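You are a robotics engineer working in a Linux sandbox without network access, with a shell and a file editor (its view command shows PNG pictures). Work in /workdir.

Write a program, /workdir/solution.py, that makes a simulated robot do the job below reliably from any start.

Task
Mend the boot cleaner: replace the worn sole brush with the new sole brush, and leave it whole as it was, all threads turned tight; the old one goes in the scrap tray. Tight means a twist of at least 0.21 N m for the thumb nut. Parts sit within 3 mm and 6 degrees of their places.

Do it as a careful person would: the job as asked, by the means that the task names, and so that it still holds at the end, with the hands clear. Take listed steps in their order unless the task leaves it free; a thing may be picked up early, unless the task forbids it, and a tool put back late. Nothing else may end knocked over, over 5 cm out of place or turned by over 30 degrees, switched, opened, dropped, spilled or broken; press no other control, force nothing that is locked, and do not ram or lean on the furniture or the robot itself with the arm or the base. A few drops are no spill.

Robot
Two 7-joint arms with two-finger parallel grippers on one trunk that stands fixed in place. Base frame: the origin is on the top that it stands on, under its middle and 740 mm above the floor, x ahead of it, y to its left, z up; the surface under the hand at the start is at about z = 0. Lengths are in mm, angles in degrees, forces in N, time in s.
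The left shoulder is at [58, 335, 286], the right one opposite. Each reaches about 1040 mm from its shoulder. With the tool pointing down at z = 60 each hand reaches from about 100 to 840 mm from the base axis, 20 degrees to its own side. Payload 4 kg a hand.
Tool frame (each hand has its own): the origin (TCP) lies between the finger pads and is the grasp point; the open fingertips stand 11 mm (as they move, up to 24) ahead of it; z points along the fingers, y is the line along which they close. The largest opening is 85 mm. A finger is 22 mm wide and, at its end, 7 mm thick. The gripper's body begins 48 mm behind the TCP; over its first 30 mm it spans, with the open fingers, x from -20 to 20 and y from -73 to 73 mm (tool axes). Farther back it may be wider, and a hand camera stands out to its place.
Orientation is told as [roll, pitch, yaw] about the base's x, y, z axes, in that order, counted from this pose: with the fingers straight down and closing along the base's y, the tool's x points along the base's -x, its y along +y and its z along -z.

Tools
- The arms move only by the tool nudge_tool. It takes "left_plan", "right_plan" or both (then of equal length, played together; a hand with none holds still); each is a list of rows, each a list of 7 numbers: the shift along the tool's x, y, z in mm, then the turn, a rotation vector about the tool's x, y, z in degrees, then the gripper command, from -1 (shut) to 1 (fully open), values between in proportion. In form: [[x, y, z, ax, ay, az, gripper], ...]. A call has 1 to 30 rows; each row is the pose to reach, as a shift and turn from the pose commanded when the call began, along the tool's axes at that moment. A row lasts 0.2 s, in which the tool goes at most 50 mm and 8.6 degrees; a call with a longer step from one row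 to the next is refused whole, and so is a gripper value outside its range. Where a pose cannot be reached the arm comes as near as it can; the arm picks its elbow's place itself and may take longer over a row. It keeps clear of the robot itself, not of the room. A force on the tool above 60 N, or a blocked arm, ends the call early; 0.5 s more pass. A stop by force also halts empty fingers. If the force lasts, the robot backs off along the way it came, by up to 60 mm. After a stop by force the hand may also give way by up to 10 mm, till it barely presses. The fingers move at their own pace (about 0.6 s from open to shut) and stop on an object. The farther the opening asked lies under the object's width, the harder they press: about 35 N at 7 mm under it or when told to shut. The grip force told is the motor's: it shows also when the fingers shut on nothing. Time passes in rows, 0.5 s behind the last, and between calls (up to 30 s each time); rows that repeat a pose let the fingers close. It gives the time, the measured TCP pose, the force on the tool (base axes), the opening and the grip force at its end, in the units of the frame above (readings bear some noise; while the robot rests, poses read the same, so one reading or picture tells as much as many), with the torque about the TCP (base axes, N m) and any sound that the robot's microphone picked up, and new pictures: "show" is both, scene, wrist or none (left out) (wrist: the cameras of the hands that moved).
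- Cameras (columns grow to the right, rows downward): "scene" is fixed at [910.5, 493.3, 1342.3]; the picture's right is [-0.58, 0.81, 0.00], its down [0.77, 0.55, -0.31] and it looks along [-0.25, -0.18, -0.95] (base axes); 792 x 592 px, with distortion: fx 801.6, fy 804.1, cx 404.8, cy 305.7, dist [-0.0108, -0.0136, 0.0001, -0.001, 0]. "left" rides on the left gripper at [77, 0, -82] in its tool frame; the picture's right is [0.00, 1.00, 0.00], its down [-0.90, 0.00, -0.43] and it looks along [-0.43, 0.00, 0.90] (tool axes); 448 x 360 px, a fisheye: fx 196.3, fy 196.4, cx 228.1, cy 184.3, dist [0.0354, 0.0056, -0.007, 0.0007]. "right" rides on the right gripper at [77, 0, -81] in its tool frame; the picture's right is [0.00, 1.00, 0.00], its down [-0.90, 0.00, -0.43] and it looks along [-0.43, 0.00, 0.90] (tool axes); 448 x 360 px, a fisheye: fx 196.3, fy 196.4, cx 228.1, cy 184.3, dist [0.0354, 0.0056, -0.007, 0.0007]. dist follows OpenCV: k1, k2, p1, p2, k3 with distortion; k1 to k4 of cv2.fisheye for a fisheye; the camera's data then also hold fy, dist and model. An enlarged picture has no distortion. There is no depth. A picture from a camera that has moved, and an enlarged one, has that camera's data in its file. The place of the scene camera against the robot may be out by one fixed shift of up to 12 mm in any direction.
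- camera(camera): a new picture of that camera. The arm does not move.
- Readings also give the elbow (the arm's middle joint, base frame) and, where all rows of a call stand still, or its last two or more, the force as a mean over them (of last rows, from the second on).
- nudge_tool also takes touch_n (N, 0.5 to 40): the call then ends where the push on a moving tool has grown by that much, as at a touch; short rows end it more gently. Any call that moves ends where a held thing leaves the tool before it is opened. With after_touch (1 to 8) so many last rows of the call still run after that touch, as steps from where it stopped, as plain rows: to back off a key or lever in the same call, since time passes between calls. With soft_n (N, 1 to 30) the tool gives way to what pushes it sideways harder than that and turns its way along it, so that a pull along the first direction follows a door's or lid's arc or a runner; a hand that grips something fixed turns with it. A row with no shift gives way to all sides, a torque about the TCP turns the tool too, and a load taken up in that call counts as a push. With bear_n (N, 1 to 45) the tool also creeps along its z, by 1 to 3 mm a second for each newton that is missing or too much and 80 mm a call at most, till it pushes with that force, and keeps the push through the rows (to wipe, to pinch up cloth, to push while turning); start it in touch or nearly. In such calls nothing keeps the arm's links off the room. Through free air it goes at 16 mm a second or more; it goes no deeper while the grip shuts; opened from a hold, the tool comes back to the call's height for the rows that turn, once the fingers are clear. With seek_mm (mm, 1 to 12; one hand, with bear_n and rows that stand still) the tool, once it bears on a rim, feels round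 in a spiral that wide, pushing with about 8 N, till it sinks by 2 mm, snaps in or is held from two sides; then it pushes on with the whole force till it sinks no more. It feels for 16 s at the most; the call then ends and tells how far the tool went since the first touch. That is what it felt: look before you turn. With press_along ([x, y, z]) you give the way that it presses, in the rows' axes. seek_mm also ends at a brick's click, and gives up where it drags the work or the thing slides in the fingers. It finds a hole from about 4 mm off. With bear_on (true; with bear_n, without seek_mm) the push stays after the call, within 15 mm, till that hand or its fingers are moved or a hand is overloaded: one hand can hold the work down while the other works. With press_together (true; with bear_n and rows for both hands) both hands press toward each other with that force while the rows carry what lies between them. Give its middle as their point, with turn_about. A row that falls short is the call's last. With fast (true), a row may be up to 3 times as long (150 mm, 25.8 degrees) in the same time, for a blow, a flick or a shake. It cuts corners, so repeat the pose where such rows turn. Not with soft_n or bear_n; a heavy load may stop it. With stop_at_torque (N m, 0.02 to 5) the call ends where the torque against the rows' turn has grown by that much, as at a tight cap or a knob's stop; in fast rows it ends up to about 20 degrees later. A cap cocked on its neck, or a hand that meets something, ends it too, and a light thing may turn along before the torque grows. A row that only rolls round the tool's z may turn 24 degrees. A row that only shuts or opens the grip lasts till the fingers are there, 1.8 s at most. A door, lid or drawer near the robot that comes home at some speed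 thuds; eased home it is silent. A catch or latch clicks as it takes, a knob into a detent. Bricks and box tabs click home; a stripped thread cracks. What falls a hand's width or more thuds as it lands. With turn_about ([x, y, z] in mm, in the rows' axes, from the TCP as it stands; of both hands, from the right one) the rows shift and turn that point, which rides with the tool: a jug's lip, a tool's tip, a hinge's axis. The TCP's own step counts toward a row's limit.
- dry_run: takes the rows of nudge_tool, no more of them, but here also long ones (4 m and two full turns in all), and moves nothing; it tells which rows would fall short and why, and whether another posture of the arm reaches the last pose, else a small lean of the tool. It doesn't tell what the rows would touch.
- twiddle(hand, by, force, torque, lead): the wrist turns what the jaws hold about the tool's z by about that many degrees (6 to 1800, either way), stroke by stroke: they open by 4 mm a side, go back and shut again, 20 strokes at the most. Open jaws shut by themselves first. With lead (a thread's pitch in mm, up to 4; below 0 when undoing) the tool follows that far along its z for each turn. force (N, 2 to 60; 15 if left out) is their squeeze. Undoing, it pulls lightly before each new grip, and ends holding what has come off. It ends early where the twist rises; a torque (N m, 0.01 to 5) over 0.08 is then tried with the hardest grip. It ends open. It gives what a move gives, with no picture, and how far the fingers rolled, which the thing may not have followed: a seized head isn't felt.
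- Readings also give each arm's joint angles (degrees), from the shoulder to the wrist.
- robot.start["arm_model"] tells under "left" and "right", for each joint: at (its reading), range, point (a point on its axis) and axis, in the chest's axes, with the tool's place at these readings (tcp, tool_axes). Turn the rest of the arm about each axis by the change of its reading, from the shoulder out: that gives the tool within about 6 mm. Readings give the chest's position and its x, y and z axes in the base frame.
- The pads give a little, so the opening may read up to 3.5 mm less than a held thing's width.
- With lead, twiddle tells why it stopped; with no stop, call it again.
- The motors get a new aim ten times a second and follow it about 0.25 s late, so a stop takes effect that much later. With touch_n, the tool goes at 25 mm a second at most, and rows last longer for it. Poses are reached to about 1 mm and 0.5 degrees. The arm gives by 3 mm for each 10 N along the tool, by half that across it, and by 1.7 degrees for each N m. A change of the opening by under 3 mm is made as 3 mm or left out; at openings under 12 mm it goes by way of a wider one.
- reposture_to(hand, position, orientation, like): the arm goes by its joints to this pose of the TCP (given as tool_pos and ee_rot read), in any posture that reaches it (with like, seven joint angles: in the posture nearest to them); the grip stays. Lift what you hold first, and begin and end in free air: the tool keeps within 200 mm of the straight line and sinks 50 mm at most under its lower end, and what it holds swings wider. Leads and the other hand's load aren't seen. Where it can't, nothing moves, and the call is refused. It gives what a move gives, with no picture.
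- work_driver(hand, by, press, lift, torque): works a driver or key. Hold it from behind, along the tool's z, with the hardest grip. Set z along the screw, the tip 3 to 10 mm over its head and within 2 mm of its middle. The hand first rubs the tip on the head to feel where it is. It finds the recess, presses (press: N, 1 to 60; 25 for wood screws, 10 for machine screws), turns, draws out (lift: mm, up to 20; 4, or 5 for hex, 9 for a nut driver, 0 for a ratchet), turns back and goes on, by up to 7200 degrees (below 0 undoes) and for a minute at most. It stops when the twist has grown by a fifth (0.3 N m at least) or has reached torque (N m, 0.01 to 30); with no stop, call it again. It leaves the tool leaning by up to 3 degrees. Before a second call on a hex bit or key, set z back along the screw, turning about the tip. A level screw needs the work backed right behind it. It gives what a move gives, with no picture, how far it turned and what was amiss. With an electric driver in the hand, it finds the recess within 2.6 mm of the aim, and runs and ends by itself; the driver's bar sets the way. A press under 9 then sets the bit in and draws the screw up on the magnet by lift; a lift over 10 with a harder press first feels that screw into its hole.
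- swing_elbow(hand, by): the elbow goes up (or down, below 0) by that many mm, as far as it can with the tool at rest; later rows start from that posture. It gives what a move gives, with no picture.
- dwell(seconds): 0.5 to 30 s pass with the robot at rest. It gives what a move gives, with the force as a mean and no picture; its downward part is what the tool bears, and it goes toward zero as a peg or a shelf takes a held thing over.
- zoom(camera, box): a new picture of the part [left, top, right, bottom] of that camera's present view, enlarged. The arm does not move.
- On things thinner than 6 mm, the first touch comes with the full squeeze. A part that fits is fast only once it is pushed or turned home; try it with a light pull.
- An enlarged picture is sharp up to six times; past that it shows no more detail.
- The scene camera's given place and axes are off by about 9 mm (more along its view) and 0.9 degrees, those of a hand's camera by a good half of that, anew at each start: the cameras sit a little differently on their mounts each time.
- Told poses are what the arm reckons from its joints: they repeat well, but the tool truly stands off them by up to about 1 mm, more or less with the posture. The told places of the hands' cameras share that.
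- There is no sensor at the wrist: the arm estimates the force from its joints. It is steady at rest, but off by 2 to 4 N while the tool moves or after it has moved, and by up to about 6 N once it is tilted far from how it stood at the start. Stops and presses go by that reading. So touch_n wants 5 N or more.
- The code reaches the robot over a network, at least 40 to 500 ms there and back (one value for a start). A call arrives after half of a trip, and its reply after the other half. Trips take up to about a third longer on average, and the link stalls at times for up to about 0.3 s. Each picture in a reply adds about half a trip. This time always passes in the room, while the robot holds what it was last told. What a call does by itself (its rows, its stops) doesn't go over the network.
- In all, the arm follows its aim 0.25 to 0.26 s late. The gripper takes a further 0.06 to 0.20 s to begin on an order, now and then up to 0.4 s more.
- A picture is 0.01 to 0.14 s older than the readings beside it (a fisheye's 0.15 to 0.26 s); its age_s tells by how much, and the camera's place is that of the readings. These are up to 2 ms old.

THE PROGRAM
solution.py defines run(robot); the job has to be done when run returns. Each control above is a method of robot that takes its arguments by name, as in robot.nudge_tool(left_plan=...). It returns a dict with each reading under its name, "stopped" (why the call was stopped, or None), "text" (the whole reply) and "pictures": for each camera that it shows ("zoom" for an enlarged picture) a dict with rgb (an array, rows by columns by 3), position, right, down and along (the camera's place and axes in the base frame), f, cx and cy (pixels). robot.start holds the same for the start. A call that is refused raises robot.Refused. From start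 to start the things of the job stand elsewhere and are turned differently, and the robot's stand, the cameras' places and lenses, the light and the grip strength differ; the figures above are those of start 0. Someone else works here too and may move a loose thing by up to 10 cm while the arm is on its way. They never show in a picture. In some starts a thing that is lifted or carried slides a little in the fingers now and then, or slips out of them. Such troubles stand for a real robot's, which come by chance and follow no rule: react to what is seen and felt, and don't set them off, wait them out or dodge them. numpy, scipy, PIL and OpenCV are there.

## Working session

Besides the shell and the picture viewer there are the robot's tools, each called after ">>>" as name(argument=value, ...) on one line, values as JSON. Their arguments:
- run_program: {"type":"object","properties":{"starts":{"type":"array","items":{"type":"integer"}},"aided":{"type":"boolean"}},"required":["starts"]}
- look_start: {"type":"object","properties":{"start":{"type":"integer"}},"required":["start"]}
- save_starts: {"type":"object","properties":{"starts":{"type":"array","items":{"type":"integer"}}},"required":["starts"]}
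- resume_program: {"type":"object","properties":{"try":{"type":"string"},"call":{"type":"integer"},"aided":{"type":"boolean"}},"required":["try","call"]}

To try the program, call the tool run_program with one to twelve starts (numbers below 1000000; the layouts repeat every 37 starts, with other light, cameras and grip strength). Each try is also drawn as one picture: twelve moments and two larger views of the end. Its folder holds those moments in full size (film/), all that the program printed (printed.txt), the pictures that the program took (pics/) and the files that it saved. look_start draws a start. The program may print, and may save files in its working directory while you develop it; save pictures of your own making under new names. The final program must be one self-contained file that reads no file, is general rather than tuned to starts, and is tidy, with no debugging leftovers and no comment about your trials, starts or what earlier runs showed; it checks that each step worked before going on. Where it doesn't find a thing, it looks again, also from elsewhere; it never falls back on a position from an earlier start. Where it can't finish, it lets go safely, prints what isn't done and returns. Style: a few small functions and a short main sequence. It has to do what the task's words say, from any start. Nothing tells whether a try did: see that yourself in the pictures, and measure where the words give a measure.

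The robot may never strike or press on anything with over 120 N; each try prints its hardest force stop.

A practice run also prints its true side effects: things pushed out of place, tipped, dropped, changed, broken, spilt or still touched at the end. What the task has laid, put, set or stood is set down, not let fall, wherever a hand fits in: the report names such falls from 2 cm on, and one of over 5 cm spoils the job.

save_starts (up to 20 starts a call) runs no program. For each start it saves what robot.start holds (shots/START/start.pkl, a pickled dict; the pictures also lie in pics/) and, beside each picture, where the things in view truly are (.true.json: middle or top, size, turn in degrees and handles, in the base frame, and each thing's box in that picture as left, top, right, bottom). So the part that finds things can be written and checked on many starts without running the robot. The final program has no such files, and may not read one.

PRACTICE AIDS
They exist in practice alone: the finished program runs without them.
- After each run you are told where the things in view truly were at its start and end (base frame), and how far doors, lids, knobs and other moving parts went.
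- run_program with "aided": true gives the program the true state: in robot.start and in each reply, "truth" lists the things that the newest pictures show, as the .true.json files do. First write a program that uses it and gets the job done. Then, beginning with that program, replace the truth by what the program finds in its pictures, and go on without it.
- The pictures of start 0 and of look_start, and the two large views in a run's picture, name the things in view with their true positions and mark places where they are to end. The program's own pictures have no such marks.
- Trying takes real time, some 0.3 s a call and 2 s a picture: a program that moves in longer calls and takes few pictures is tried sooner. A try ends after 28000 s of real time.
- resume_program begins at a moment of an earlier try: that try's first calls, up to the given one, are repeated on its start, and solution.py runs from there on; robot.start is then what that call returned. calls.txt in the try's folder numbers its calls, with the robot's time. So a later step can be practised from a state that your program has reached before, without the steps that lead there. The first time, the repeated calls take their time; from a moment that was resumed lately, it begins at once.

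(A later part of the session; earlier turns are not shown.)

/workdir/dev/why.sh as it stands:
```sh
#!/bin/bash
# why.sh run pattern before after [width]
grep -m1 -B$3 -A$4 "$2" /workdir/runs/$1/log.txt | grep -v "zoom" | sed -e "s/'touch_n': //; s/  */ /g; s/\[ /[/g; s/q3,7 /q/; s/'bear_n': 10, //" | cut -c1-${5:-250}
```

```bash
cd /workdir; cat src/f_job.py
```

```text
# ---------------------------------------------------------------- the job

FAIR_MATCH, GOOD_MATCH, SEATED, ATTEMPTS = 0.35, 0.5, 2.0, 14
STROKE, STROKE_ROWS, TIGHT = 252.0, 18, 0.4
CALIBRATION_VIEWS = [(115, 0, 380), (-115, 0, 380), (-115, 0, 200), (0, 0, 200), (115, 0, 200),
                     (90, 110, 220), (90, -110, 220)]  # the hand's roll, sideways shift and height


class Job:
    """What is known of the table and the things on it, and the steps of the work."""

    def __init__(self, robot):
        self.robot, self.table, self.snags = robot, Table(), []
        self.arms, self.arm = [Arm(robot, side) for side in FEET], None
        self.base, self.tray = Thing("base", BASE), Thing("scrap tray", TRAY)
        self.new = Thing("new sole brush", NEW_BRUSH, self.base, pose(z=14))
        self.worn = Thing("worn sole brush", WORN_BRUSH, self.base, pose(z=14), True)
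        self.frame = Thing("keeper frame", FRAME, self.base, pose(z=30), True)
        ends = [pose(POST_X, yaw=180), pose(-POST_X)]
        self.sides = [Thing("side brush", SIDE_BRUSH, self.base, raised(end, 34), True) for end in ends]
        self.nuts = [Thing("thumb nut", NUT, self.base, raised(end, THREAD_END), True) for end in ends]
        self.things = [self.base, self.tray, self.new, self.worn, self.frame, *self.sides, *self.nuts]

    def solids(self, *but):
        """The room taken by the trunk and by the things that are not in a hand."""
        but += tuple(arm.load for arm in self.arms)
        return TRUNK + [solid for thing in self.things if thing not in but for solid in thing.solids]

    # ------------------------------------------------------------ moving about

    def use(self, arm):
        """Makes this the working arm and parks the other."""
        for other in self.arms:
            if other is not arm and not other.parked:
                self.arm = other
                other.follow([at_height(other.aim, max(other.aim[2, 3], min(TALL + 50, other.ceiling(other.aim))))])
                other.park(True)
        self.arm = arm
        arm.park(False)
        if any(np.abs(arm.read("joint angles")[2:5:2]) > [60, 90]) and not arm.load:
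            self.hover(arm.from_polar(480, 0, 420, 0))
            arm.unwind()

    def travel(self, goal):
        """Takes the hand to the goal, or as low over it as is safe, clear of all that is known."""
        arm, load = self.arm, self.arm.load
        heights, bodies = self.table.heights(self.solids()), [(hand_blocks(arm.opening) + [CAMERA], pose())]
        if load:
            bodies.append((load.shape.blocks, arm.hold))
            heights[heights > 0] += 0.3 * load.shape.length * load.astray  # an unsure hold may let it hang lower
            if headroom(relief(TRUNK), underside(load.shape.blocks, load.pose)) < -30:  # under the trunk's beam
                arm.feel(pose(*60 * arm.aim[:2, 3] / norm(arm.aim[:2, 3])) @ arm.aim)
        path = arm.arc(goal)
        safe = [T[2, 3] + 15 - min(headroom(heights, underside(blocks, T @ at)) for blocks, at in bodies) for T in path]
        path = [at_height(T, max(T[2, 3], *safe)) for T in path]
        first, last = (at_height(T, min(T[2, 3], arm.ceiling(T))) for T in (path[0], path[-1]))
        end = at_height(last, min(max(goal[2, 3], safe[-1]), last[2, 3]))
        arm.follow([first, *map(arm.drawn_in, path), last, end, end, end], pace=30 if load else 45)
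        arm.raise_elbow()

    def hover(self, hand):
        """Takes the empty hand as near to this pose as it gets."""
        with suppress(Setback):
            self.travel(self.arm.within_reach(hand))

    # ------------------------------------------------------------ looking

    def view(self, thing, hand=None):
        """An enlarged view of the thing, from the hand pose if one is given."""
        if hand is not None:
            self.hover(hand)
        return self.arm.view(apply(thing.pose, thing.shape.corners))

    def spot_in(self, views, thing):
        """Seeks the thing all over the table; tells whether it showed."""
        places = grid(span(450, slack_for(thing.shape)), span(680, slack_for(thing.shape)))
        places = places[relief(self.solids(thing))[cell_of(places + [530, 0])] == 0]
        T, score = max((search(view, thing.shape, pose(530), places) for view in views), key=lambda match: match[1])
        thing.pose = T if score > (0.25 if thing is self.base else 0.55) else None
        return thing.pose is not None

    def lookouts(self):
        """Arms and hand poses from which the whole table shows."""
        return [(arm, arm.from_polar(480, np.sign(arm.foot[1]) * min(azimuth, 10), 420, -2 * azimuth))
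                for arm in self.arms for azimuth in (-40, 0, 40)]

    def find(self, views, thing):
        """Seeks the thing in the views, then from the lookouts."""
        lookouts = self.lookouts()
        while not self.spot_in(views, thing):
            if not lookouts:
                raise Unfinished(f"the {thing.name} is not to be seen")
            arm, lookout = lookouts.pop(0)
            self.use(arm)
            self.hover(lookout)
            views = [arm.view(), View(self.robot.camera(camera="scene")["pictures"]["scene"])]

    def survey(self, base):
        """Finds the things, charts the table round the base and reserves a spot for each part that will come off."""
        first = [View(picture) for picture in self.robot.start["pictures"].values()]
        self.find(first, base)
        arm, views = self.nearest_arm(base.pose), []
        self.use(arm)
        for roll in np.sign(arm.polar(arm.aim)[3] or 1) * np.array([115, 0, -115]):
            self.hover(arm.rolled(at_height(base.pose, 400), roll))
            views.append(arm.view())
        base.pose = search(views[1], BASE, base.pose, square(60, 14))[0]
        self.table.chart(views, self.solids())
        self.calibrate()
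        for view in views:
            view.pose = view.told @ arm.mount
        for thing in (self.tray, self.new):
            if not self.spot_in(views, thing):
                self.find(first, thing)
        self.table.chart(views, self.solids())
        for part in (self.frame, *self.sides, *self.nuts):
            self.reserve(part)

    def calibrate(self):
        """Learns how the working hand's camera sits from views of the base."""
        arm, views = self.arm, []
        turn = np.sign(arm.polar(arm.aim)[3] or 1)
        for roll, y, z in CALIBRATION_VIEWS:
            views.append(self.view(self.base, arm.rolled(at_height(self.base.pose, z), turn * roll) @ pose(y=y)))
        arm.mount, self.base.pose, error = calibrate(views, self.base.pose, self.solids(self.base))
        if error > 1:
            raise Unfinished("the views of the cleaner do not agree")
        arm.calibrated = True

    def take_up(self, arm):
        """Makes this the working arm, with its camera calibrated."""
        self.use(arm)
        if not arm.calibrated:
            self.calibrate()

    def fit(self, views, thing, freedom=FLAT):
        """Refines the thing's pose if it shows close to where it is expected; tells whether it does."""
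        T, _ = best_match(views[0], thing.shape, thing.pose, square(8, 1.5), thing.shape.yaws(4, 2), 2)
        T, share = refine(views, thing.shape, T, freedom, self.solids(thing))
        if share > FAIR_MATCH:
            thing.pose = T
        return share > FAIR_MATCH

    def locate(self, thing, hand):
        """Measures the thing from the hand pose; seeks it farther off if it has moved."""
        for reach, roll in ((0, 0), (130, 0), (130, 90), (220, -90), (300, 0)):
            if reach:
                before = thing.pose
                self.hover(self.arm.rolled(raised(before, 140 + reach), roll) @ pose(60))
                places = square(reach, slack_for(thing.shape))
                others = [other for other in self.things if other is thing or other.seated and thing is self.base]
                places = places[relief(self.solids(*others))[cell_of(places + before[:2, 3])] < before[2, 3] + 5]
                T = search(self.arm.view(), thing.shape, before, places)[0]
                thing.pose = T @ min(thing.shape.turns, key=lambda turn: norm(step_between(before, T @ turn)[3:]))
                hand = pose(*(thing.pose - before)[:3, 3]) @ hand
            if self.fit([self.view(thing, hand)], thing):
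                return
            if reach:
                thing.pose = before
        thing.astray = True
        raise Setback(f"the {thing.name} is not where it was")

    def measure_hold(self):
        """Measures how the load sits in the fingers, where it may slide or pivot; tells whether it showed there."""
        arm, part = self.arm, self.arm.load
        if part is self.worn:
            return True
        shape, others, view = part.shape, self.solids(), self.view(part)
        shifts, slides = (grid(span(8, 1), span(2, 1), falls) @ arm.aim[:3, :3].T for falls in ([0], span(9, 1.5) - 5))
        pivots = [inv(arm.hold) @ pose(pitch=pitch) @ arm.hold for pitch in span(10, 2)]
        guesses = [(best_match(view, shape, part.pose, shifts, [pose()], 1)[0], LEVEL),
                   (best_match(view, shape, levelled(part.pose), slides, [pose()], 1)[0], LEVEL),
                   (best_match(view, shape, part.pose, slides, pivots, 1)[0], HELD)]
        needed = GOOD_MATCH
        for guess, freedom in guesses:
            T, share = refine([view], shape, guess, freedom, others)
            if share > needed:
                arm.hold, needed = inv(arm.aim) @ T, share + 0.1
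        return needed > GOOD_MATCH

    def sits(self, part):
        """Tells whether the part shows in its seat, looking from a second side if need be."""
        arm, first = self.arm, self.arm.polar(self.arm.aim)[3]
        over = at_height(self.base.pose @ part.seat, max(part.seat[2, 3] + 110, 180))
        for roll in (first, first - np.copysign(70, first)):
            self.locate(self.base, arm.rolled(over, roll))
            seat = self.base.pose @ part.seat
            T, share = refine([arm.view(apply(seat, part.shape.corners))], part.shape, seat, FLAT, self.solids(part))
            if share > FAIR_MATCH and apart(T, seat) < 4:
                return True
        return False

    def track_down(self, part):
        """Seeks a small part that has fallen, by its colour and nearest first, and works out how it lies."""
        dull = [self.base, self.frame, self.worn] + [self.new] * self.new.seated
        ground = [(T, box) for thing in dull for T, box in thing.solids if box[1, 2] < POST_TOP]
        known = ground + [(T, box + [[-6], [6]]) for T, box in self.solids(part, *dull)]
        floor = relief(ground)
        surface = np.dstack([RASTER[..., :2], floor + 5])
        unsearched = self.table.bare & (self.table.heights([], 30) == 0)
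        distance = norm(RASTER - part.pose[:3, 3] * [1, 1, 0], axis=2)
        lookouts = [(self.arm, self.arm.rolled(at_height(part.pose, 340), roll)) for roll in (0, 110, -110)]
        for arm, lookout in lookouts + self.lookouts():
            self.use(arm)
            self.hover(lookout)
            yellow = stain(arm.view(), surface, known)[1] & unsearched
            yellow = ndimage.gaussian_filter(np.float32(yellow), part.shape.length / 3 / CELL)
            if yellow.max() < 0.35:
                continue
            cell = np.unravel_index(np.where(yellow < 0.35, np.inf, distance / 300 - yellow).argmin(), CELLS)
            place, views, off = surface[cell], [], norm(RASTER - RASTER[cell], axis=2)
            self.take_up(self.nearest_arm(pose(*place)))
            for roll in (-110, 0, 110):
                self.hover(self.arm.rolled(raised(pose(*place), 140), roll) @ pose(-40))
                views.append(self.arm.view(place + 1.3 * part.shape.length * grid([-1, 1], [-1, 1], [0, 1])))
            fits = [resting_pose(views, part.shape, np.r_[place[:2], z], known) for z in np.unique(floor[off < 20])]
            T, overlap = max(fits, key=lambda fit: fit[1])
            if overlap > 0.6:
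                part.pose = T
                return
            unsearched &= off > 50
        raise Unfinished(f"the {part.name} is not to be found")

    # ------------------------------------------------------------ planning

    def nearest_arm(self, T):
        return min(self.arms, key=lambda arm: abs(arm.polar(T)[0] - 470) + 100 * (arm is not self.arm))

    def cost(self, arm, part, T, grip, heights):
        """How awkward it is to hold the part at T by this grip; infinite where the arm cannot."""
        hand = T @ grip
        squeeze = max(0, -headroom(heights, underside(hand_blocks(part.shape.width + 12) + [CAMERA], hand)))
        snags = sum(apart(hand, snag) < 3 and abs(hand[:3, 1] @ snag[:3, 1]) > 0.99 for snag in self.snags)
        return 10 * squeeze + 150 * snags + arm.strain(hand, rise=self.clear_height(part, T))

    def plan(self, part, goal=None, arms=None):
        """The best arm, grip and turn of the goal for taking the part there; no arm if none reaches both."""
        ignored = [thing for thing in self.things if thing in (part, self.tray) or thing.seated]
        heights, best, least = self.table.heights(self.solids(*ignored), 0), (None, None, None), np.inf
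        around = heights if part.seated else self.table.heights(self.solids(part), 0)
        for arm, grip in product(arms or self.arms, part.shape.grips):
            start = self.cost(arm, part, levelled(part.pose), grip, around) + 60 * (arm is not self.arm)
            start += norm(grip[:2, 3]) + 25 * (part.shape is SIDE_BRUSH and grip[0, 0] < 0)
            for turn in part.shape.turns if start < least else []:
                total = start + 300 * (part is self.frame and turn[0, 0] < 0)
                total += 0 if goal is None else self.cost(arm, part, goal @ turn, grip, heights)
                if total < least:
                    best, least = (arm, grip, turn), total
        return best

    def roomiest(self, part, teams, otherwise=None):
        """The best place near the part where all of one team, each an arm with its grip, can stand it."""
        solids = self.solids(part)
        for other in self.things:
            for T in (other.spot, None if other.seated else other.pose):
                if T is not None and other is not part and other.shape.width:
                    solids += [(T, box) for box in other.shape.blocks + [block(40, other.shape.width + 70, 0, 1)]]
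        room, heights = self.table.room(solids), self.table.heights(solids)
        places = RASTER[self.table.firm & (room > 20)][::2]
        merit = (0.4 if part.shape in RESTS else 0.1) * np.minimum(self.table.inland[cell_of(places)], 150)
        merit += 0.3 * np.minimum(norm(places, axis=1), 240) - 0.06 * norm(places - part.pose[:3, 3], axis=1)
        hand, best, most = hand_blocks(part.shape.width + 24) + [CAMERA], otherwise, -np.inf
        for turn, team in product([pose(yaw=yaw) for yaw in range(0, 360, 15)], teams):
            if any(arm is None for arm, _ in team):
< truncated lines 266-302 >
...nags = []
        arm.set_opening(width - 16)
        if abs(arm.read("opening") - width + 0.5) > (12 if part.astray else 4.5):
            raise Setback(f"the fingers missed the {part.name}")
        arm.load, arm.hold, arm.origin = part, inv(hand) @ part.pose, None if part.seated else part.pose

    def pick(self, part, grip):
        """Measures the part, grips it and lifts it clear."""
        arm, seated = self.arm, part.seated
        arm.opening = min(part.shape.width + 24, 85)
        self.locate(self.base if seated else part, raised(part.pose @ grip, 130 if part.shape.length > 100 else 70))
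        hand, rise = levelled(part.pose) @ grip, self.clear_height(part, part.pose)
        if not seated and np.isinf(arm.strain(hand)):
            raise Setback(f"the {part.name} has moved out of the {arm.side} hand's reach")
        self.grasp(part, hand)
        if not seated and not self.measure_hold():
            arm.load = None
            raise Setback(f"the {part.name} is not held as planned")
        if arm.feel(raised(hand, 8), 7 if part.shape is NUT else 12, pace=2) or arm.feel(raised(hand, rise), 12):
            arm.feel(hand, 12)
            arm.load, part.pose, part.seated = None, hand @ inv(grip), seated
            raise Setback(f"the {part.name} does not come free")

    def ease_in(self, hand, gap):
        """Works the load past the edge that holds it a gap above the hand pose."""
        arm = self.arm
        if arm.load.shape is SIDE_BRUSH and gap < 10:
            over_post = pose(*(arm.aim @ arm.hold - hand @ arm.hold)[:2, 3]) @ hand
            levels = np.arange(gap + 1.5, 0, -0.4)
            sways = [raised(over_post, z) @ pose(y=2 * (-1) ** i) for i, z in enumerate(levels)]
            arm.follow(sways + [over_post], pace=1.5)
        elif arm.load is self.frame and arm.load.pose[2, 3] > POST_TOP - 10:
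            # Bearing on a post's top would pivot the long frame in the fingers, so it is only wiggled.
            wiggles = [arm.aim @ pose(1.5 * np.cos(i), 1.5 * np.sin(i), 0, np.sin(2.6 * i)) for i in range(19)]
            arm.follow(wiggles + [arm.aim])
        else:
            arm.seek()

    def lower(self, hand, fitted):
        """Feels its way down to the hand pose, easing a fitted part in; gives the height that is left."""
        arm, floor = self.arm, hand[2, 3]
        for tries_left in range(4 if fitted else 1, -1, -1):
            if not (arm.aim[2, 3] > floor + 7 and arm.feel(at_height(arm.aim, floor + 7))):
                arm.feel(at_height(arm.aim, floor - 10), pace=1.5)
            gap = arm.pose[2, 3] - floor
            if gap < SEATED or not tries_left:
                return gap
            if fitted:
                self.ease_in(hand, gap)

    def place(self, part, support, seat):
        """Lowers the load to its seat on the support (or on the table) and lets go once it rests there."""
        arm, fitted = self.arm, support is self.base
        goal = (support.pose if support else pose()) @ seat
        rise = self.clear_height(part, goal)
        self.travel(raised(levelled(goal @ inv(arm.hold)), rise if support else 30))
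        if not self.measure_hold() and fitted:
            raise Setback(f"the {part.name} sits awry in the fingers")
        hand = goal @ inv(arm.hold)
        if fitted:
            arm.line_up(raised(hand, rise - 6))
        else:
            arm.follow([raised(hand, max(rise, arm.aim[2, 3] - hand[2, 3]))] * 2)
        gap = self.lower(hand, fitted)
        if not -6 < gap < (SEATED if fitted else 15 if support else 8):
            if not support:
                self.table.bare &= relief([(goal, box) for box in part.shape.blocks]) == 0
            if arm.rise(max(rise - gap, 20)):
                arm.load, part.astray = None, True
            raise Setback(f"the {part.name} did not come down on its place")
        arm.let_go(part.shape)
        part.pose, part.seated = goal, fitted

    def reach_round(self, arm, part, heading):
        """The handiest way for the arm to grip the part across its heading, leaning, askew or off centre if need be:
        its cost, the level pose round the part's core and the hand's pose."""
        heights, ways = np.mean([self.table.heights(self.solids(part), margin) for margin in (0, 5)], axis=0), []
        yaws = range(0, 360, 30 if part.shape.round and abs(part.pose[2, 2]) > 0.9 else 180)
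        for yaw, skew, lean in product(yaws, (0, -10, 10, 90) if part.shape.round else (0,), span(36, 2)):
            middle = pose(*apply(part.pose, part.shape.core), heading + yaw)
            centred = leaning(part, middle @ pose(yaw=skew), arm.polar(middle)[1], lean)
            effort = 8 * abs(lean) + 15 * abs(arm.polar(centred)[5]) + abs(skew)
            for shift in span(2, 1) * max(4, part.shape.length / 9) if np.isfinite(arm.strain(centred)) else (0,):
                hand = pose(*shift * levelled(centred)[:3, 0]) @ centred
                ways.append((self.cost(arm, part, hand, pose(), heights) + effort + 4 * abs(shift), middle, hand))
        return min(ways, key=lambda way: way[0])

    def fetch(self, part, heading, leans=(0,)):
        """Brings a part to a roomy spot and gives the grips there that lean by the given angles along its heading."""
        ways = {arm: self.reach_round(arm, part, heading) for arm in self.arms}
        for arm, (cost, middle, hand) in sorted(ways.items(), key=lambda way: way[1][0]):
            toward = min(yaw_of(middle), yaw_of(middle) + 180, key=lambda yaw: abs(wrap(yaw - heading)))
            foot = at_height(middle, lowest(part.shape.blocks, part.pose))
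            grips = [inv(foot) @ T for T in (hand, *(leaning(part, middle, toward, lean) for lean in leans))]
            if np.isfinite(cost) and (spot := self.roomiest(part, [[(arm, grip) for grip in grips]])) is not None:
                self.take_up(arm)
                part.astray = True
                self.grasp(part, hand)
                self.travel(spot @ grips[0])
                arm.set_down()
                return [spot @ grip for grip in grips[1:]]
        raise Unfinished(f"the {part.name} cannot be handled where it lies")

    def turn_up(self, part, angle):
        """Turns a toppled part toward upright by rocking the hand from one lean to the other."""
        start, end = self.fetch(part, bearing(part.pose[:2, 2]), (angle / 2, -angle / 2))
        self.arm.follow([raised(start, 40)])
        self.grasp(part, start)
        self.arm.follow([raised(start, 35), raised(end, 35)], pace=30)
        self.arm.set_down()

    def recover(self, part):
        """Finds a part that has gone astray; if it has toppled, turns it toward upright by up to a quarter turn."""
        if self.arm.load:
            self.arm.set_down()
        fall, seat = levelled(part.pose), self.base.pose @ part.seat
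        if part.shape not in RESTS:
            part.pose = at_height(fall, seat[2, 3] if apart(fall, seat) < 40 else 0)
        elif apart(fall, seat) < 10 and self.sits(part):
            part.seated = True
        else:
            self.track_down(part)
        tilt = tilt_of(part.pose)
        part.astray = tilt > 5
        if tilt > 30:
            self.turn_up(part, min(tilt, 80))
        elif part.astray:
            self.fetch(part, yaw_of(part.pose))

    def make_room(self, part):
        """Stands elsewhere the loose parts that the fingers keep meeting on their way to this one."""
        hand = underside(hand_blocks(85), self.snags[-1])
        for other in (self.new, self.frame, *self.sides, *self.nuts):
            if other is not part and not other.seated and headroom(relief(other.solids), hand) < 0:
                self.snags = []
                self.reserve(other)
                self.persist(self.lay_down, other, may_make_room=False)

    def persist(self, work, part, may_make_room=True):
        """Does a piece of work on the part, again after each setback."""
        for _ in range(ATTEMPTS):
            try:
                if may_make_room and len(self.snags) > 2:
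                    self.make_room(part)
                if not part.astray:
                    return work(part)
                self.recover(part)
            except Setback as setback:
                print(f"{setback}; trying again")
                with suppress(Setback):
                    if part.shape.width and not self.arm.load:
                        self.arm.let_go(part.shape)
        raise Unfinished(f"the {part.name} could not be brought to its place")

    def move(self, part, support, seat):
        """Takes the part to its seat on the support (or on the table), by way of the table if no arm reaches both."""
        self.put_aside()
        goal = (support.pose if support else pose()) @ seat
        if not part.seated and (self.plan(part)[0] is None or len(self.snags) > 1):
            self.take_up(self.nearest_arm(part.pose))
            self.locate(part, self.arm.rolled(raised(part.pose, 120), 0))
            self.fetch(part, yaw_of(part.pose))
            raise Setback(f"the {part.name} had to be brought to a handier place")
        if self.plan(part, goal)[0] is None:
            self.hand_over(part, goal)
        arm, grip, turn = self.plan(part, goal)
        if arm is None:
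            raise Unfinished(f"the {part.name} is out of reach")
        self.take_up(arm)
        if support:
            self.locate(support, at_height(goal @ turn @ grip, 180))
        self.pick(part, grip)
        self.place(part, support, seat @ turn)

    def put_aside(self):
        """Stands on the table whatever the hand still holds; for want of room, back where it stood."""
        if (arm := self.arm) and (part := arm.load):
            self.place(part, None, self.free_spot(part, [[(arm, levelled(inv(arm.hold)))]], arm.origin))

    def hand_over(self, part, goal):
        """Stands the part where the arm that reaches the goal can take it."""
        giver = self.plan(part)
        start, part.pose = (part.pose, part.seated), goal
        taker = self.plan(part)
        part.pose, part.seated = start
        if giver[0] is None or taker[0] is None:
            raise Unfinished(f"the {part.name} is out of reach")
        self.move(part, None, self.free_spot(part, [[giver[:2], (taker[0], giver[1])]]))

    def lay_down(self, part):
        """Stands the part on its spot, or on a new one if that has turned out to be taken."""
        if self.arm.load:
            self.put_aside()
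        else:
            self.move(part, None, part.spot)

    def discard(self, part):
        self.move(part, self.tray, pose(z=4))
        self.locate(self.tray, raised(self.arm.aim, 120))
        if apart(part.pose, self.tray.pose) > 25:
            part.pose = at_height(part.pose, 0)
            raise Setback(f"the {part.name} is not in the scrap tray")

    def put_in(self, part):
        part.spot = None
        self.move(part, self.base, part.seat)
        if not self.sits(part):
            raise Setback(f"the {part.name} does not show in its seat")

    def withdraw(self):
        """Sets down what the hand still holds and takes the hand clear."""
        if arm := self.arm:
            with suppress(Unfinished):
                if arm.load and not arm.load.astray:
                    self.put_aside()
            if arm.load:
                arm.set_down()
            arm.rise(max(250 - arm.aim[2, 3], 0))

    # ------------------------------------------------------------ the nuts

    def reach_nut(self, nut, roll):
        """Puts open fingers round the nut on its post, with the wrist rolled for a stroke."""
        arm = self.plan(nut)[0]
        if arm is None:
            raise Unfinished("a thumb nut is out of reach")
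        self.take_up(arm)
        arm.opening = NUT.width + 14
        self.locate(self.base, arm.rolled(raised(nut.pose, 100), 0))
        hand = arm.rolled(nut.pose @ NUT.grips[0], roll)
        self.travel(raised(hand, 10))
        if arm.feel(hand):
            raise Setback("the fingers met something on their way to the thumb nut")

    def stroke(self, nut, turn, press=0.0):
        """Turns the nut by turn degrees, following its thread, and rolls the open hand back; tells whether it bound."""
        arm, start, rise = self.arm, self.arm.aim, LEAD * turn / 360
        share = np.linspace(0, 1, STROKE_ROWS + 1)
        rows = [(np.array([0, 0, rise * s - press * (s > 0), 0, 0, turn * s]), NUT.width - 12) for s in share]
        bound = arm.play(rows, **({"stop_at_torque": 0.6} if turn < 0 else {}))
        if abs(arm.read("opening") - NUT.width) > 4:
            raise Setback("the thumb nut is not between the fingers")
        if bound:
            arm.set_opening(NUT.width + 14)
            return True
        arm.play([(np.array([0, 0, press * (s > 0), 0, 0, -turn * s]), NUT.width + 14) for s in share])
        arm.aim, nut.seat = raised(start, rise), raised(nut.seat, rise)
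        return False

    def take_off(self, nut):
        """Undoes the nut and lays it on its spot."""
        if nut.seated:
            self.reach_nut(nut, -STROKE / 2)
            while nut.seat[2, 3] < THREAD_START + 0.5:
                self.stroke(nut, STROKE)
            nut.seat = at_height(nut.seat, THREAD_START)
            self.arm.let_go(NUT)
        self.lay_down(nut)

    def put_on(self, nut):
        """Sets the nut on its post and turns it tight."""
        if not nut.seated:
            self.put_in(nut)
        self.reach_nut(nut, STROKE / 2)
        while nut.seat[2, 3] > THREAD_END + 2 and not self.stroke(nut, -STROKE, press=1.0):
            pass
        arm, stops = self.arm, 0
        for _ in range(8):
            arm.reply = self.robot.twiddle(hand=arm.side, by=540, torque=TIGHT, lead=LEAD)
            arm.aim, why = arm.pose, arm.reply["stopped"] or ""
            stops = stops + 1 if "rose to the torque" in why or "too hard" in why else 0
            if stops >= 2 and arm.aim[2, 3] < THREAD_END + NUT.grips[0][2, 3] + 3:
                return arm.let_go(NUT)
        raise Setback("the thumb nut did not come tight")


def run(robot):
    job = Job(robot)
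    steps = [(job.survey, job.base),
             *((job.take_off, nut) for nut in job.nuts),
             *((job.lay_down, part) for part in (*job.sides, job.frame)),
             (job.discard, job.worn),
             *((job.put_in, part) for part in (job.new, job.frame, *job.sides[::-1])),
             *((job.put_on, nut) for nut in job.nuts[::-1])]
    try:
        while steps:
            job.persist(*steps[0])
            steps.pop(0)
        print("The boot cleaner is mended.")
    except (Unfinished, robot.Refused) as reason:
        left = ", ".join(f"{work.__name__.replace('_', ' ')} the {part.name}" for work, part in steps)
        print(f"Stopped: {reason}. Not done: {left}.")
    try:
        job.withdraw()
    except (Unfinished, robot.Refused) as reason:
        print(f"The hand may not be clear: {reason}.")
```

```bash
cd /workdir; sed -n 262,305p src/f_job.py; cat src/e_arm.py
```

```text
        merit += 0.3 * np.minimum(norm(places, axis=1), 240) - 0.06 * norm(places - part.pose[:3, 3], axis=1)
        hand, best, most = hand_blocks(part.shape.width + 24) + [CAMERA], otherwise, -np.inf
        for turn, team in product([pose(yaw=yaw) for yaw in range(0, 360, 15)], teams):
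            if any(arm is None for arm, _ in team):
                continue
            margin = room[cell_of(places[:, None] + underside(part.shape.blocks, turn))].min(1)
            score = merit + np.where(margin > 8, np.minimum(margin, 45), -np.inf)
            for arm, grip in team:
                score -= 0.2 * arm.strain(turn @ grip, places[:, :2]) + 15 * (arm is not self.arm)
                good = np.flatnonzero(score > most)
                score[good[headroom(heights, places[good, None] + underside(hand, turn @ grip, 25)) < -1]] = -np.inf
            if score.max(initial=most) > most:
                best, most = pose(*places[score.argmax()]) @ turn, score.max()
        return best

    def free_spot(self, part, teams, otherwise=None):
        if (spot := self.roomiest(part, teams, otherwise)) is None:
            raise Unfinished(f"there is no room to put the {part.name} down")
        return spot

    def reserve(self, part):
        part.spot = self.free_spot(part, [[self.plan(part, None, [arm])[:2]] for arm in self.arms])

    # ------------------------------------------------------------ handling

    def clear_height(self, part, T):
        """How far a part at T has to rise to be free of the posts or the tray's rim."""
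        if apart(T, self.base.pose) < POST_X + 20:
            return POST_TOP + 12 - T[2, 3]
        return 40 if apart(T, self.tray.pose) < 60 else 15

    def grasp(self, part, hand):
        """Feels its way down to the hand pose and shuts the fingers on the part."""
        arm, endwise = self.arm, abs(hand[:3, 1] @ part.pose[:3, 2]) > 0.7
        width = part.shape.height if endwise else part.shape.width
        arm.opening = min(width + (14 if len(self.snags) % 2 else 24), 85)
        self.snags.append(hand)
        self.travel(raised(hand, 10))
        if arm.feel(hand):
            raise Setback(f"the fingers met something on their way to the {part.name}")
        self.snags = []
        arm.set_opening(width - 16)
        if abs(arm.read("opening") - width + 0.5) > (12 if part.astray else 4.5):
            raise Setback(f"the fingers missed the {part.name}")

# ---------------------------------------------------------------- an arm

HAND_TO_TOOL, CAMERA_PLACE = np.array([-1, 1, -1] * 2), [-77, 0, 81.7]
SHOULDER, UPPER_ARM, FOREARM, WRIST = 286.0, 420.8, 314.4, 309.5
NEAREST, FARTHEST, MAX_ROLL = 250.0, 733.0, 140.0
BERTHS = [([0, 0, 0], 125.0), ([0, 0, WRIST], 155.0), (CAMERA_PLACE, 105.0)]  # from the other arm's foot


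def wrist_of(T):
    return apply(T, [0, 0, WRIST])


def wrist_bend(T, out):
    """How far the wrist is bent inward for the hand pose T, with the elbow up and the wrist at out from the foot."""
    radius, height = norm(out, axis=-1), wrist_of(T)[2] - SHOULDER
    reach = np.clip(np.hypot(radius, height), NEAREST, FARTHEST)
    droop = np.arccos((FOREARM ** 2 + reach ** 2 - UPPER_ARM ** 2) / (2 * FOREARM * reach))
    return np.degrees(np.arctan2(height, radius) - droop + np.arctan2(T[2, 2], -out @ T[:2, 2] / radius))


class Arm:
    """Moves one hand, keeps the pose last commanded (aim) and takes that hand's pictures."""

    def __init__(self, robot, side):
        self.robot, self.side, self.foot, self.other_foot = robot, side, FEET[side], FEET[side] * [1, -1]
        self.reply, self.lens, self.bias = robot.start, robot.start["pictures"][side], np.zeros(3)
        self.bias = self.lens["position"] - apply(self.pose, CAMERA_PLACE)
        self.aim, self.opening, self.camera = self.pose, 85.0, inv(self.pose) @ View(self.lens).told
        self.mount, self.calibrated, self.parked = np.eye(4), False, False
        self.load, self.hold, self.origin, self.faults = None, None, None, 0

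    def read(self, name):
        return self.reply[f"{self.side}_{name}"]

    @property
    def pose(self):
        """The hand's measured pose, shifted to agree with the places told of its camera."""
        return pose(*(self.read("tool_pos") + self.bias), *self.read("ee_rot")[::-1])

    def polar(self, T):
        """The wrist's radius and azimuth about the foot, the height of an upright hand under it,
        the roll away from a camera that points outward, and the two angles of the hand's lean."""
        out, (bank, pitch, yaw) = wrist_of(T)[:2] - self.foot, Rotation.from_matrix(T[:3, :3]).as_euler("xyz", True)
        return np.array([norm(out), bearing(out), wrist_of(T)[2] - WRIST, wrap(yaw - bearing(out) - 180), pitch, bank])

    def from_polar(self, radius, azimuth, z, roll, *lean):
        return pose(*self.foot, z + WRIST, azimuth) @ pose(radius, 0, 0, 180 + roll, *lean) @ pose(z=-WRIST)

    def rolled(self, T, roll):
        return self.from_polar(*self.polar(levelled(T))[:3], roll)

    def strain(self, T, shifts=0, rise=0):
        """How awkward it is to work at this pose, or at shifts of it, and to rise from there; infinite if it cannot."""
        xy, z = wrist_of(T)[:2] + shifts, wrist_of(T)[2]
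        out, to_mast = xy - self.foot, MAST - self.foot
        radius, bend, roll = norm(out, axis=-1), wrist_bend(T, out), np.abs(wrap(yaw_of(T) - bearing(-out.T)))
        low, high = (np.hypot(radius, level - SHOULDER) for level in (z, z + max(rise, 70)))
        past_mast = norm(np.clip(out @ to_mast / radius ** 2, 0, 1)[..., None] * out - to_mast, axis=-1)
        past_other = [norm(apply(T, point)[:2] + shifts - self.other_foot, axis=-1) - room for point, room in BERTHS]
        margins = np.array([low - NEAREST, FARTHEST - high, past_mast - 85, np.min(past_other, axis=0)])
        able = (margins > 0).all(0) & (roll < MAX_ROLL) & (xy[..., 0] > -30) & (0.4 * tilt_of(T) < bend) & (bend < 110)
        unease = np.maximum(45 - margins, 0).sum(0) + 0.5 * np.maximum(100 - margins[1], 0)
        return np.where(able, 100 * self.faults + 0.15 * roll + unease, np.inf)

    def ceiling(self, T):
        """The greatest height that the hand reaches at this place."""
        return SHOULDER - WRIST * T[2, 2] + np.sqrt(np.clip(FARTHEST ** 2 - self.polar(T)[0] ** 2, 0, 500 ** 2))

    def past_other_arm(self, T):
        for point, room in BERTHS:
            away = apply(T, point)[:2] - self.other_foot
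            T = pose(*away * max(room / norm(away) - 1, 0)) @ T
        return T

    def drawn_in(self, T):
        """The pose, moved toward or away from the foot as far as need be for the arm to reach it."""
        radius, azimuth, z, *turns = self.polar(T)
        limits = np.square([NEAREST + 8, FARTHEST - 8]) - (z + WRIST - SHOULDER) ** 2
        return self.from_polar(np.clip(radius, *np.sqrt(np.maximum(limits, 200 ** 2))), azimuth, z, *turns)

    def within_reach(self, T):
        """The upright pose nearest to T that the arm reaches, clear of the other arm."""
        T = self.drawn_in(self.past_other_arm(levelled(T)))
        return self.rolled(T, np.clip(self.polar(T)[3], -MAX_ROLL, MAX_ROLL))

    def play(self, rows, **options):
        """Runs rows of (step from the aim, opening); tells whether a touch or a twist ended them."""
        plan = [[*map(float, d * HAND_TO_TOOL), float(min(opening / 42.5 - 1, 1))] for d, opening in rows]
        self.reply = self.robot.nudge_tool(**{f"{self.side}_plan": plan}, **options)
        stopped, steps = self.reply["stopped"] or "", np.array([np.zeros(6)] + [d for d, _ in rows])
        touched = "force on the tool changed" in stopped or "torque grew" in stopped
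        ends = np.linspace(steps[:-1], steps[1:], 400).reshape(-1, 6) if touched else steps[-1:]
        misses = ends - step_between(self.aim, self.pose)
        misses = norm(np.c_[misses[:, :3], wrap(misses[:, 3:])], axis=1)
        astray = misses.min() > 8 or stopped and not touched
        fell_short = astray or "out of reach" in self.reply["text"]
        self.aim = self.pose if fell_short else self.aim @ step(ends[misses.argmin()])
        self.opening = rows[-1][1]
        if part := self.load:
            part.pose = self.aim @ self.hold
            if self.read("opening") < self.opening + 2:
                self.load, part.astray = None, True
                raise Setback(f"the {part.name} slipped from the fingers")
        if astray and steps.any():
            self.faults += 1
            raise Setback(f"the {self.side} arm did not get where it was sent")
        return touched

    def follow(self, poses, pace=45.0, **options):
        """Goes through the poses at pace mm a row at most; tells whether it was stopped."""
        rows = [self.aim]
        for T in poses:
            last, d = rows[-1], step_between(rows[-1], T)
            count = int(max(norm(d[:3]) / pace, norm(d[3:]) / 8)) + 1
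            rows += [last @ step(d * (i + 1) / count) for i in range(count)]
        return any(self.play([(step_between(self.aim, T), self.opening) for T in rows[i:i + 21]], **options)
                   for i in range(1, len(rows), 21))

    def feel(self, T, force=6.0, pace=45.0):
        """Goes straight to T unless it touches something first; tells whether it did."""
        return self.follow([T], pace, touch_n=force)

    def line_up(self, T):
        """Comes down to T from a little above, again until the readings show no lag from the joints' friction."""
        offset, aim = inv(self.pose) @ self.aim, T
        for _ in range(5):
            self.follow([raised(aim, 8), aim], pace=5)
            lag = step_between(self.pose @ offset, T) * [1, 1, 0, 0, 0, 1]
            if norm(lag * [1, 1, 1, 2, 2, 2]) < 0.35:
                return
            aim = aim @ step(lag)

    def seek(self):
        """Bears on the rim that holds the load up and feels round for the way in."""
        still = [[0, 0, 0, 0, 0, 0, self.opening / 42.5 - 1]] * 2
        self.reply = self.robot.nudge_tool(**{f"{self.side}_plan": still}, bear_n=10, seek_mm=4)
        self.aim = self.pose

    def set_opening(self, opening):
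        self.play([(np.zeros(6), opening)])

    def rise(self, height):
        """Feels its way straight up, as far as the arm reaches; tells whether something held it back."""
        return self.feel(raised(self.aim, np.clip(self.ceiling(self.aim) - self.aim[2, 3], 0, height)), 15)

    def let_go(self, shape):
        self.load = None
        self.set_opening(min(shape.width + 18, 85))
        self.rise(30)

    def set_down(self):
        """Lowers the load, however it is held, till it touches and lets go."""
        part = self.load
        self.feel(at_height(self.aim, 0), pace=1.5)
        self.let_go(part.shape)
        part.astray = True

    def arc(self, goal):
        """Poses on the way round the foot to the goal; the wrist stays off its stop."""
        start, end = self.polar(self.aim), self.polar(goal)
        wrist = -np.sign(self.foot[1]) * self.read("joint angles")[6]
        start[3] = wrist + wrap(start[3] - wrist)
        change = end - start
        length = norm([change[0], np.radians(change[1]) * max(start[0], end[0]), change[2]])
        count = int(max(length / 42, norm([change[1] + change[3], *change[4:]]) / 7.5)) + 1
        return [self.past_other_arm(self.from_polar(*(start + change * i / count))) for i in range(count + 1)]

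    def raise_elbow(self):
        """Swings the elbow back over the line from shoulder to hand when it has drifted aside."""
        aside = apply(inv(pose(*self.foot, 0, self.polar(self.aim)[1])), self.read("elbow"))[1]
        if abs(aside) > 100:
            self.reply = self.robot.swing_elbow(hand=self.side, by=200)

    def unwind(self):
        """Takes the arm to its plain posture at the pose where it stands."""
        try:
            self.reply = self.robot.reposture_to(
                hand=self.side, position=[*map(float, self.aim[:3, 3] - self.bias)],
                orientation=[0.0, 0.0, float(yaw_of(self.aim))], like=[0, 20, 0, 55, 0, 105, 0])
            self.aim = self.pose
        except self.robot.Refused as reason:
            print(f"the {self.side} arm keeps its posture: {reason}")

    def park(self, parked):
        """Raises the hand out of the other arm's way, or brings it back down."""
        ready = self.from_polar(360, 0, 480, 0)
        if parked != self.parked:
            self.follow(self.arc(ready) + [self.from_polar(330, 0, 660, 0) @ pose(pitch=40)] if parked else [ready])
            self.parked = parked

    def view(self, points=None):
        """A picture from the hand's camera, enlarged round the points if there are any."""
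        if points is None:
            picture = self.robot.camera(camera=self.side)["pictures"][self.side]
        else:
            whole = View(self.lens)
            whole.pose = self.pose @ self.camera @ self.mount
            pixels = np.clip(whole.project(points), [70, 14], [378, 330])
            middle, half = (pixels.max(0) + pixels.min(0)) / 2, np.maximum(np.ptp(pixels, axis=0) / 2 + 14, 38)
            box = np.clip(np.r_[middle - half, middle + half], 0, [448, 360] * 2)
            picture = self.robot.zoom(camera=self.side, box=[int(edge) for edge in box])["pictures"]["zoom"]
        view = View(picture, self.mount)
        self.aim = pose(*((view.told @ inv(self.camera)) - self.aim)[:3, 3]) @ self.aim
        view.solids = [(self.aim, box) for box in hand_blocks(self.read("opening"))]
        return view
```

```bash
cd /workdir; cat runs/039_start87/printed.txt | head -40; bash dev/why.sh 039_start87 "did not come down" 30 14 210
```

```text
>> the side brush did not come down on its place; trying again
>> the side brush slipped from the fingers; trying again
>> the right arm did not get where it was sent; trying again
>> the right arm did not get where it was sent; trying again
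>> the right arm did not get where it was sent; trying again
>> the right arm did not get where it was sent; trying again
>> the right arm did not get where it was sent; trying again
>> the right arm did not get where it was sent; trying again
>> the right arm did not get where it was sent; trying again
>> the right arm did not get where it was sent; trying again
>> the right arm did not get where it was sent; trying again
>> the right arm did not get where it was sent; trying again
>> the right arm did not get where it was sent; trying again
>> the right arm did not get where it was sent; trying again
>> Stopped: the side brush could not be brought to its place. Not done: put in the side brush, put in the side brush, put on the thumb nut, put on the thumb nut.
calls 552 time 1468.0 cpu 39
 fit#266 SIDE_BRUSH [291. -167.6 -0.4 -0.6 -0.3 0. ] share 0.82
 hold change [0.2 0.7 -0.7 -0. 0. -0.1] now [0.2 0.7 -66.7 -0.1 0. 0. ]
 #267 l 5 {12} t721.4 p[289. -168.4 74.5] r[-0.1 0.2 -0.3] F[0.1 1.1 -0.3] Tz-0.04 o49.9/41.2 q-15,105 
 #268 l 1 {12} t722.5 p[289.2 -168.8 82. ] r[-0.2 0.2 -0.3] F[-0.2 0.6 -0.1] Tz-0.05 o49.9/41.1 q-15,105 
place side brush base
 #269 l 21 t727.5 p[186.2 -127.7 205. ] r[-0.1 0.3 80.3] F[0.9 -0.5 -1.5] Tz-0.09 o49.9/40.9 q0,25 
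 fit#270 SIDE_BRUSH [186.6 -127.7 138.5 80. 0. 0. ] share 0.68
 fit#270 SIDE_BRUSH [186.7 -127.6 138.5 80. 0. 0. ] share 0.65
 fit#270 SIDE_BRUSH [186.7 -127.6 138.5 80. -0.1 -0. ] share 0.63
 hold change [-0.3 0.1 0.4 -0. -0. -0.1] now [-0.2 0.8 -66.3 -0.3 0. 0. ]
 #271 l 3 t729.6 p[186.3 -127.7 195.1] r[-0.1 0.3 80.3] F[1. -0.8 -1.2] Tz-0.01 o49.9/40.9 q0,25 
 #272 l 2 {6.0} t731.2 p[186.7 -127.6 189.3] r[-0.1 0.2 80.3] F[0.9 -0.9 0.5] Tz0.04 o49.9/40.8 q2,26 ['STOP1 touch']
 #273 l 2 {'seek_mm': 4} t742.4 p[186.1 -129.6 109.2] r[0.8 0.6 80.4] F[-0.1 0.1 -0.9] Tz-0.02 o49.9/40.9 q0,27 ['the left: [-0.3, -1.0, -66.1]']
 #274 l 1 {6.0} t743.4 p[186.2 -129.9 107.9] r[0.8 0.6 80.4] F[0. -0.1 -0.8] Tz0.08 o49.9/40.7 q0,27 
 #275 l 12 {6.0} t745.4 p[186.3 -129.9 104.8] r[0.8 0.5 80.4] F[-0.3 0.1 1.2] Tz-0.02 o49.9/40.5 q0,27 ['STOP6 touch']
 #276 l 21 t750.5 p[185.1 -130.1 105. ] r[0.1 0.1 80.4] F[3.1 -0.7 2.8] Tz-0.05 o49.9/41.0 q0,26 
 #277 l 21 t755.7 p[185.9 -130.4 104.7] r[0.6 0. 80.2] F[-0.1 0.4 6.9] Tz-0.05 o49.9/41.1 q0,26 
 #278 l 5 t757.5 p[185.4 -130.4 104.8] r[0.3 0. 80.3] F[1.6 1.8 8.7] Tz-0.06 o49.9/41.1 q0,26 
 #279 l 7 {6.0} t759.0 p[185. -129.8 104.9] r[0.1 -0.1 80.2] F[1.4 0.4 1.4] Tz-0.02 o49.9/40.6 q0,25 ['STOP3 touch']
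 #280 l 21 t764.1 p[186.3 -130.4 107.6] r[0. 0. 80.3] F[0.9 0.5 -2.1] Tz-0.07 o49.9/41.2 q0,25 
 #281 l 21 t769.2 p[185.1 -130.1 105.7] r[-0.1 0. 80.3] F[1.9 -0.5 -0.1] Tz-0.01 o49.9/40.6 q-0,25 
 #282 l 7 t771.5 p[184.7 -129.9 104.9] r[-0.1 0. 80.3] F[1.5 -0.2 0.3] Tz-0.17 o49.9/41.1 q-0,25 
 #283 l 7 {6.0} t773.1 p[184.8 -129.8 104.9] r[0. 0. 80.3] F[0.9 0.1 1.2] Tz-0.13 o49.9/40.2 q-0,25 ['STOP4 touch']
 #284 l 21 t778.2 p[186.3 -130.6 108.4] r[0. 0. 80.3] F[0. -1. 0.3] Tz0.04 o49.9/40.9 q-0,25 
 #285 l 21 t783.2 p[185. -129.9 105.7] r[-0.1 0. 80.3] F[1.8 0. -0.5] Tz-0.03 o49.9/40.4 q-1,25 
 #286 l 7 t785.5 p[185. -129.8 104.9] r[0. 0. 80.3] F[1.9 -0.3 0.7] Tz0.08 o49.9/40.8 q-1,25 
 #287 l 7 {6.0} t787.1 p[185.1 -129.7 104.9] r[0. 0. 80.2] F[1.4 0.1 1.2] Tz0.1 o49.9/40.7 q-1,25 ['STOP4 touch']
 lowered side brush off [-2.2 1.1 4.3 -0. 0. -0.2]
 #288 l 3 {15} t791.8 p[185.9 -130. 201.3] r[0. 0.1 80.3] F[0.4 0.3 -1. ] Tz-0.12 o49.9/40.3 q-2,24 
>> the side brush did not come down on its place; trying again
move side brush base
place side brush
 #289 l 21 t797.1 p[53.8 -169.2 100.6] r[-0.1 0.1 -179.7] F[0. -0.5 -0.1] Tz0.12 o49.9/40.0 q19,-78 
 #290 l 2 t798.4 p[53.7 -169.2 101. ] r[-0.1 0.1 -179.7] F[0. -0.6 -0.2] Tz0.13 o49.9/41.1 q19,-78 
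 fit#291 SIDE_BRUSH [54.7 -170.2 34. -180. 0. 0. ] share 0.82
 fit#291 SIDE_BRUSH [54.7 -170.2 34. -180. 0. 0. ] share 0.82
 fit#291 SIDE_BRUSH [54.7 -170.2 34.2 180. -0.2 0. ] share 0.82
 hold change [0.3 -0.1 -0.1 -0. -0. 0. ] now [0.1 0.8 -66.4 -0.2 0. 0. ]
 #292 l 2 t800.3 p[53.7 -169.2 101. ] r[-0.1 0.1 -179.7] F[-0.1 -0.6 -0.2] Tz0.12 o49.9/40.7 q19,-78 
 #293 l 1 {6.0} t802.2 p[54.2 -168.5 73.5] r[-0.1 0.1 -179.7] F[0. 0.1 -1.3] Tz0.07 o49.9/40.8 q18,-77 
 #294 l 12 {6.0} t804.9 p[54. -168.9 66.1] r[-0.1 0.1 -179.7] F[0.7 -0.7 0. ] Tz0.05 o49.9/41.2 q18,-77 ['STOP9 touch']
 lowered side brush off [-0.1 -0.3 -0.6 -0.1 0.1 0.1]
 #295 l 1 t806.3 p[54. -168.8 66.1] r[-0.1 0.1 -179.7] F[0.7 -0.8 -0.5] Tz0.05 o68.4/0.1 q18,-77 
```

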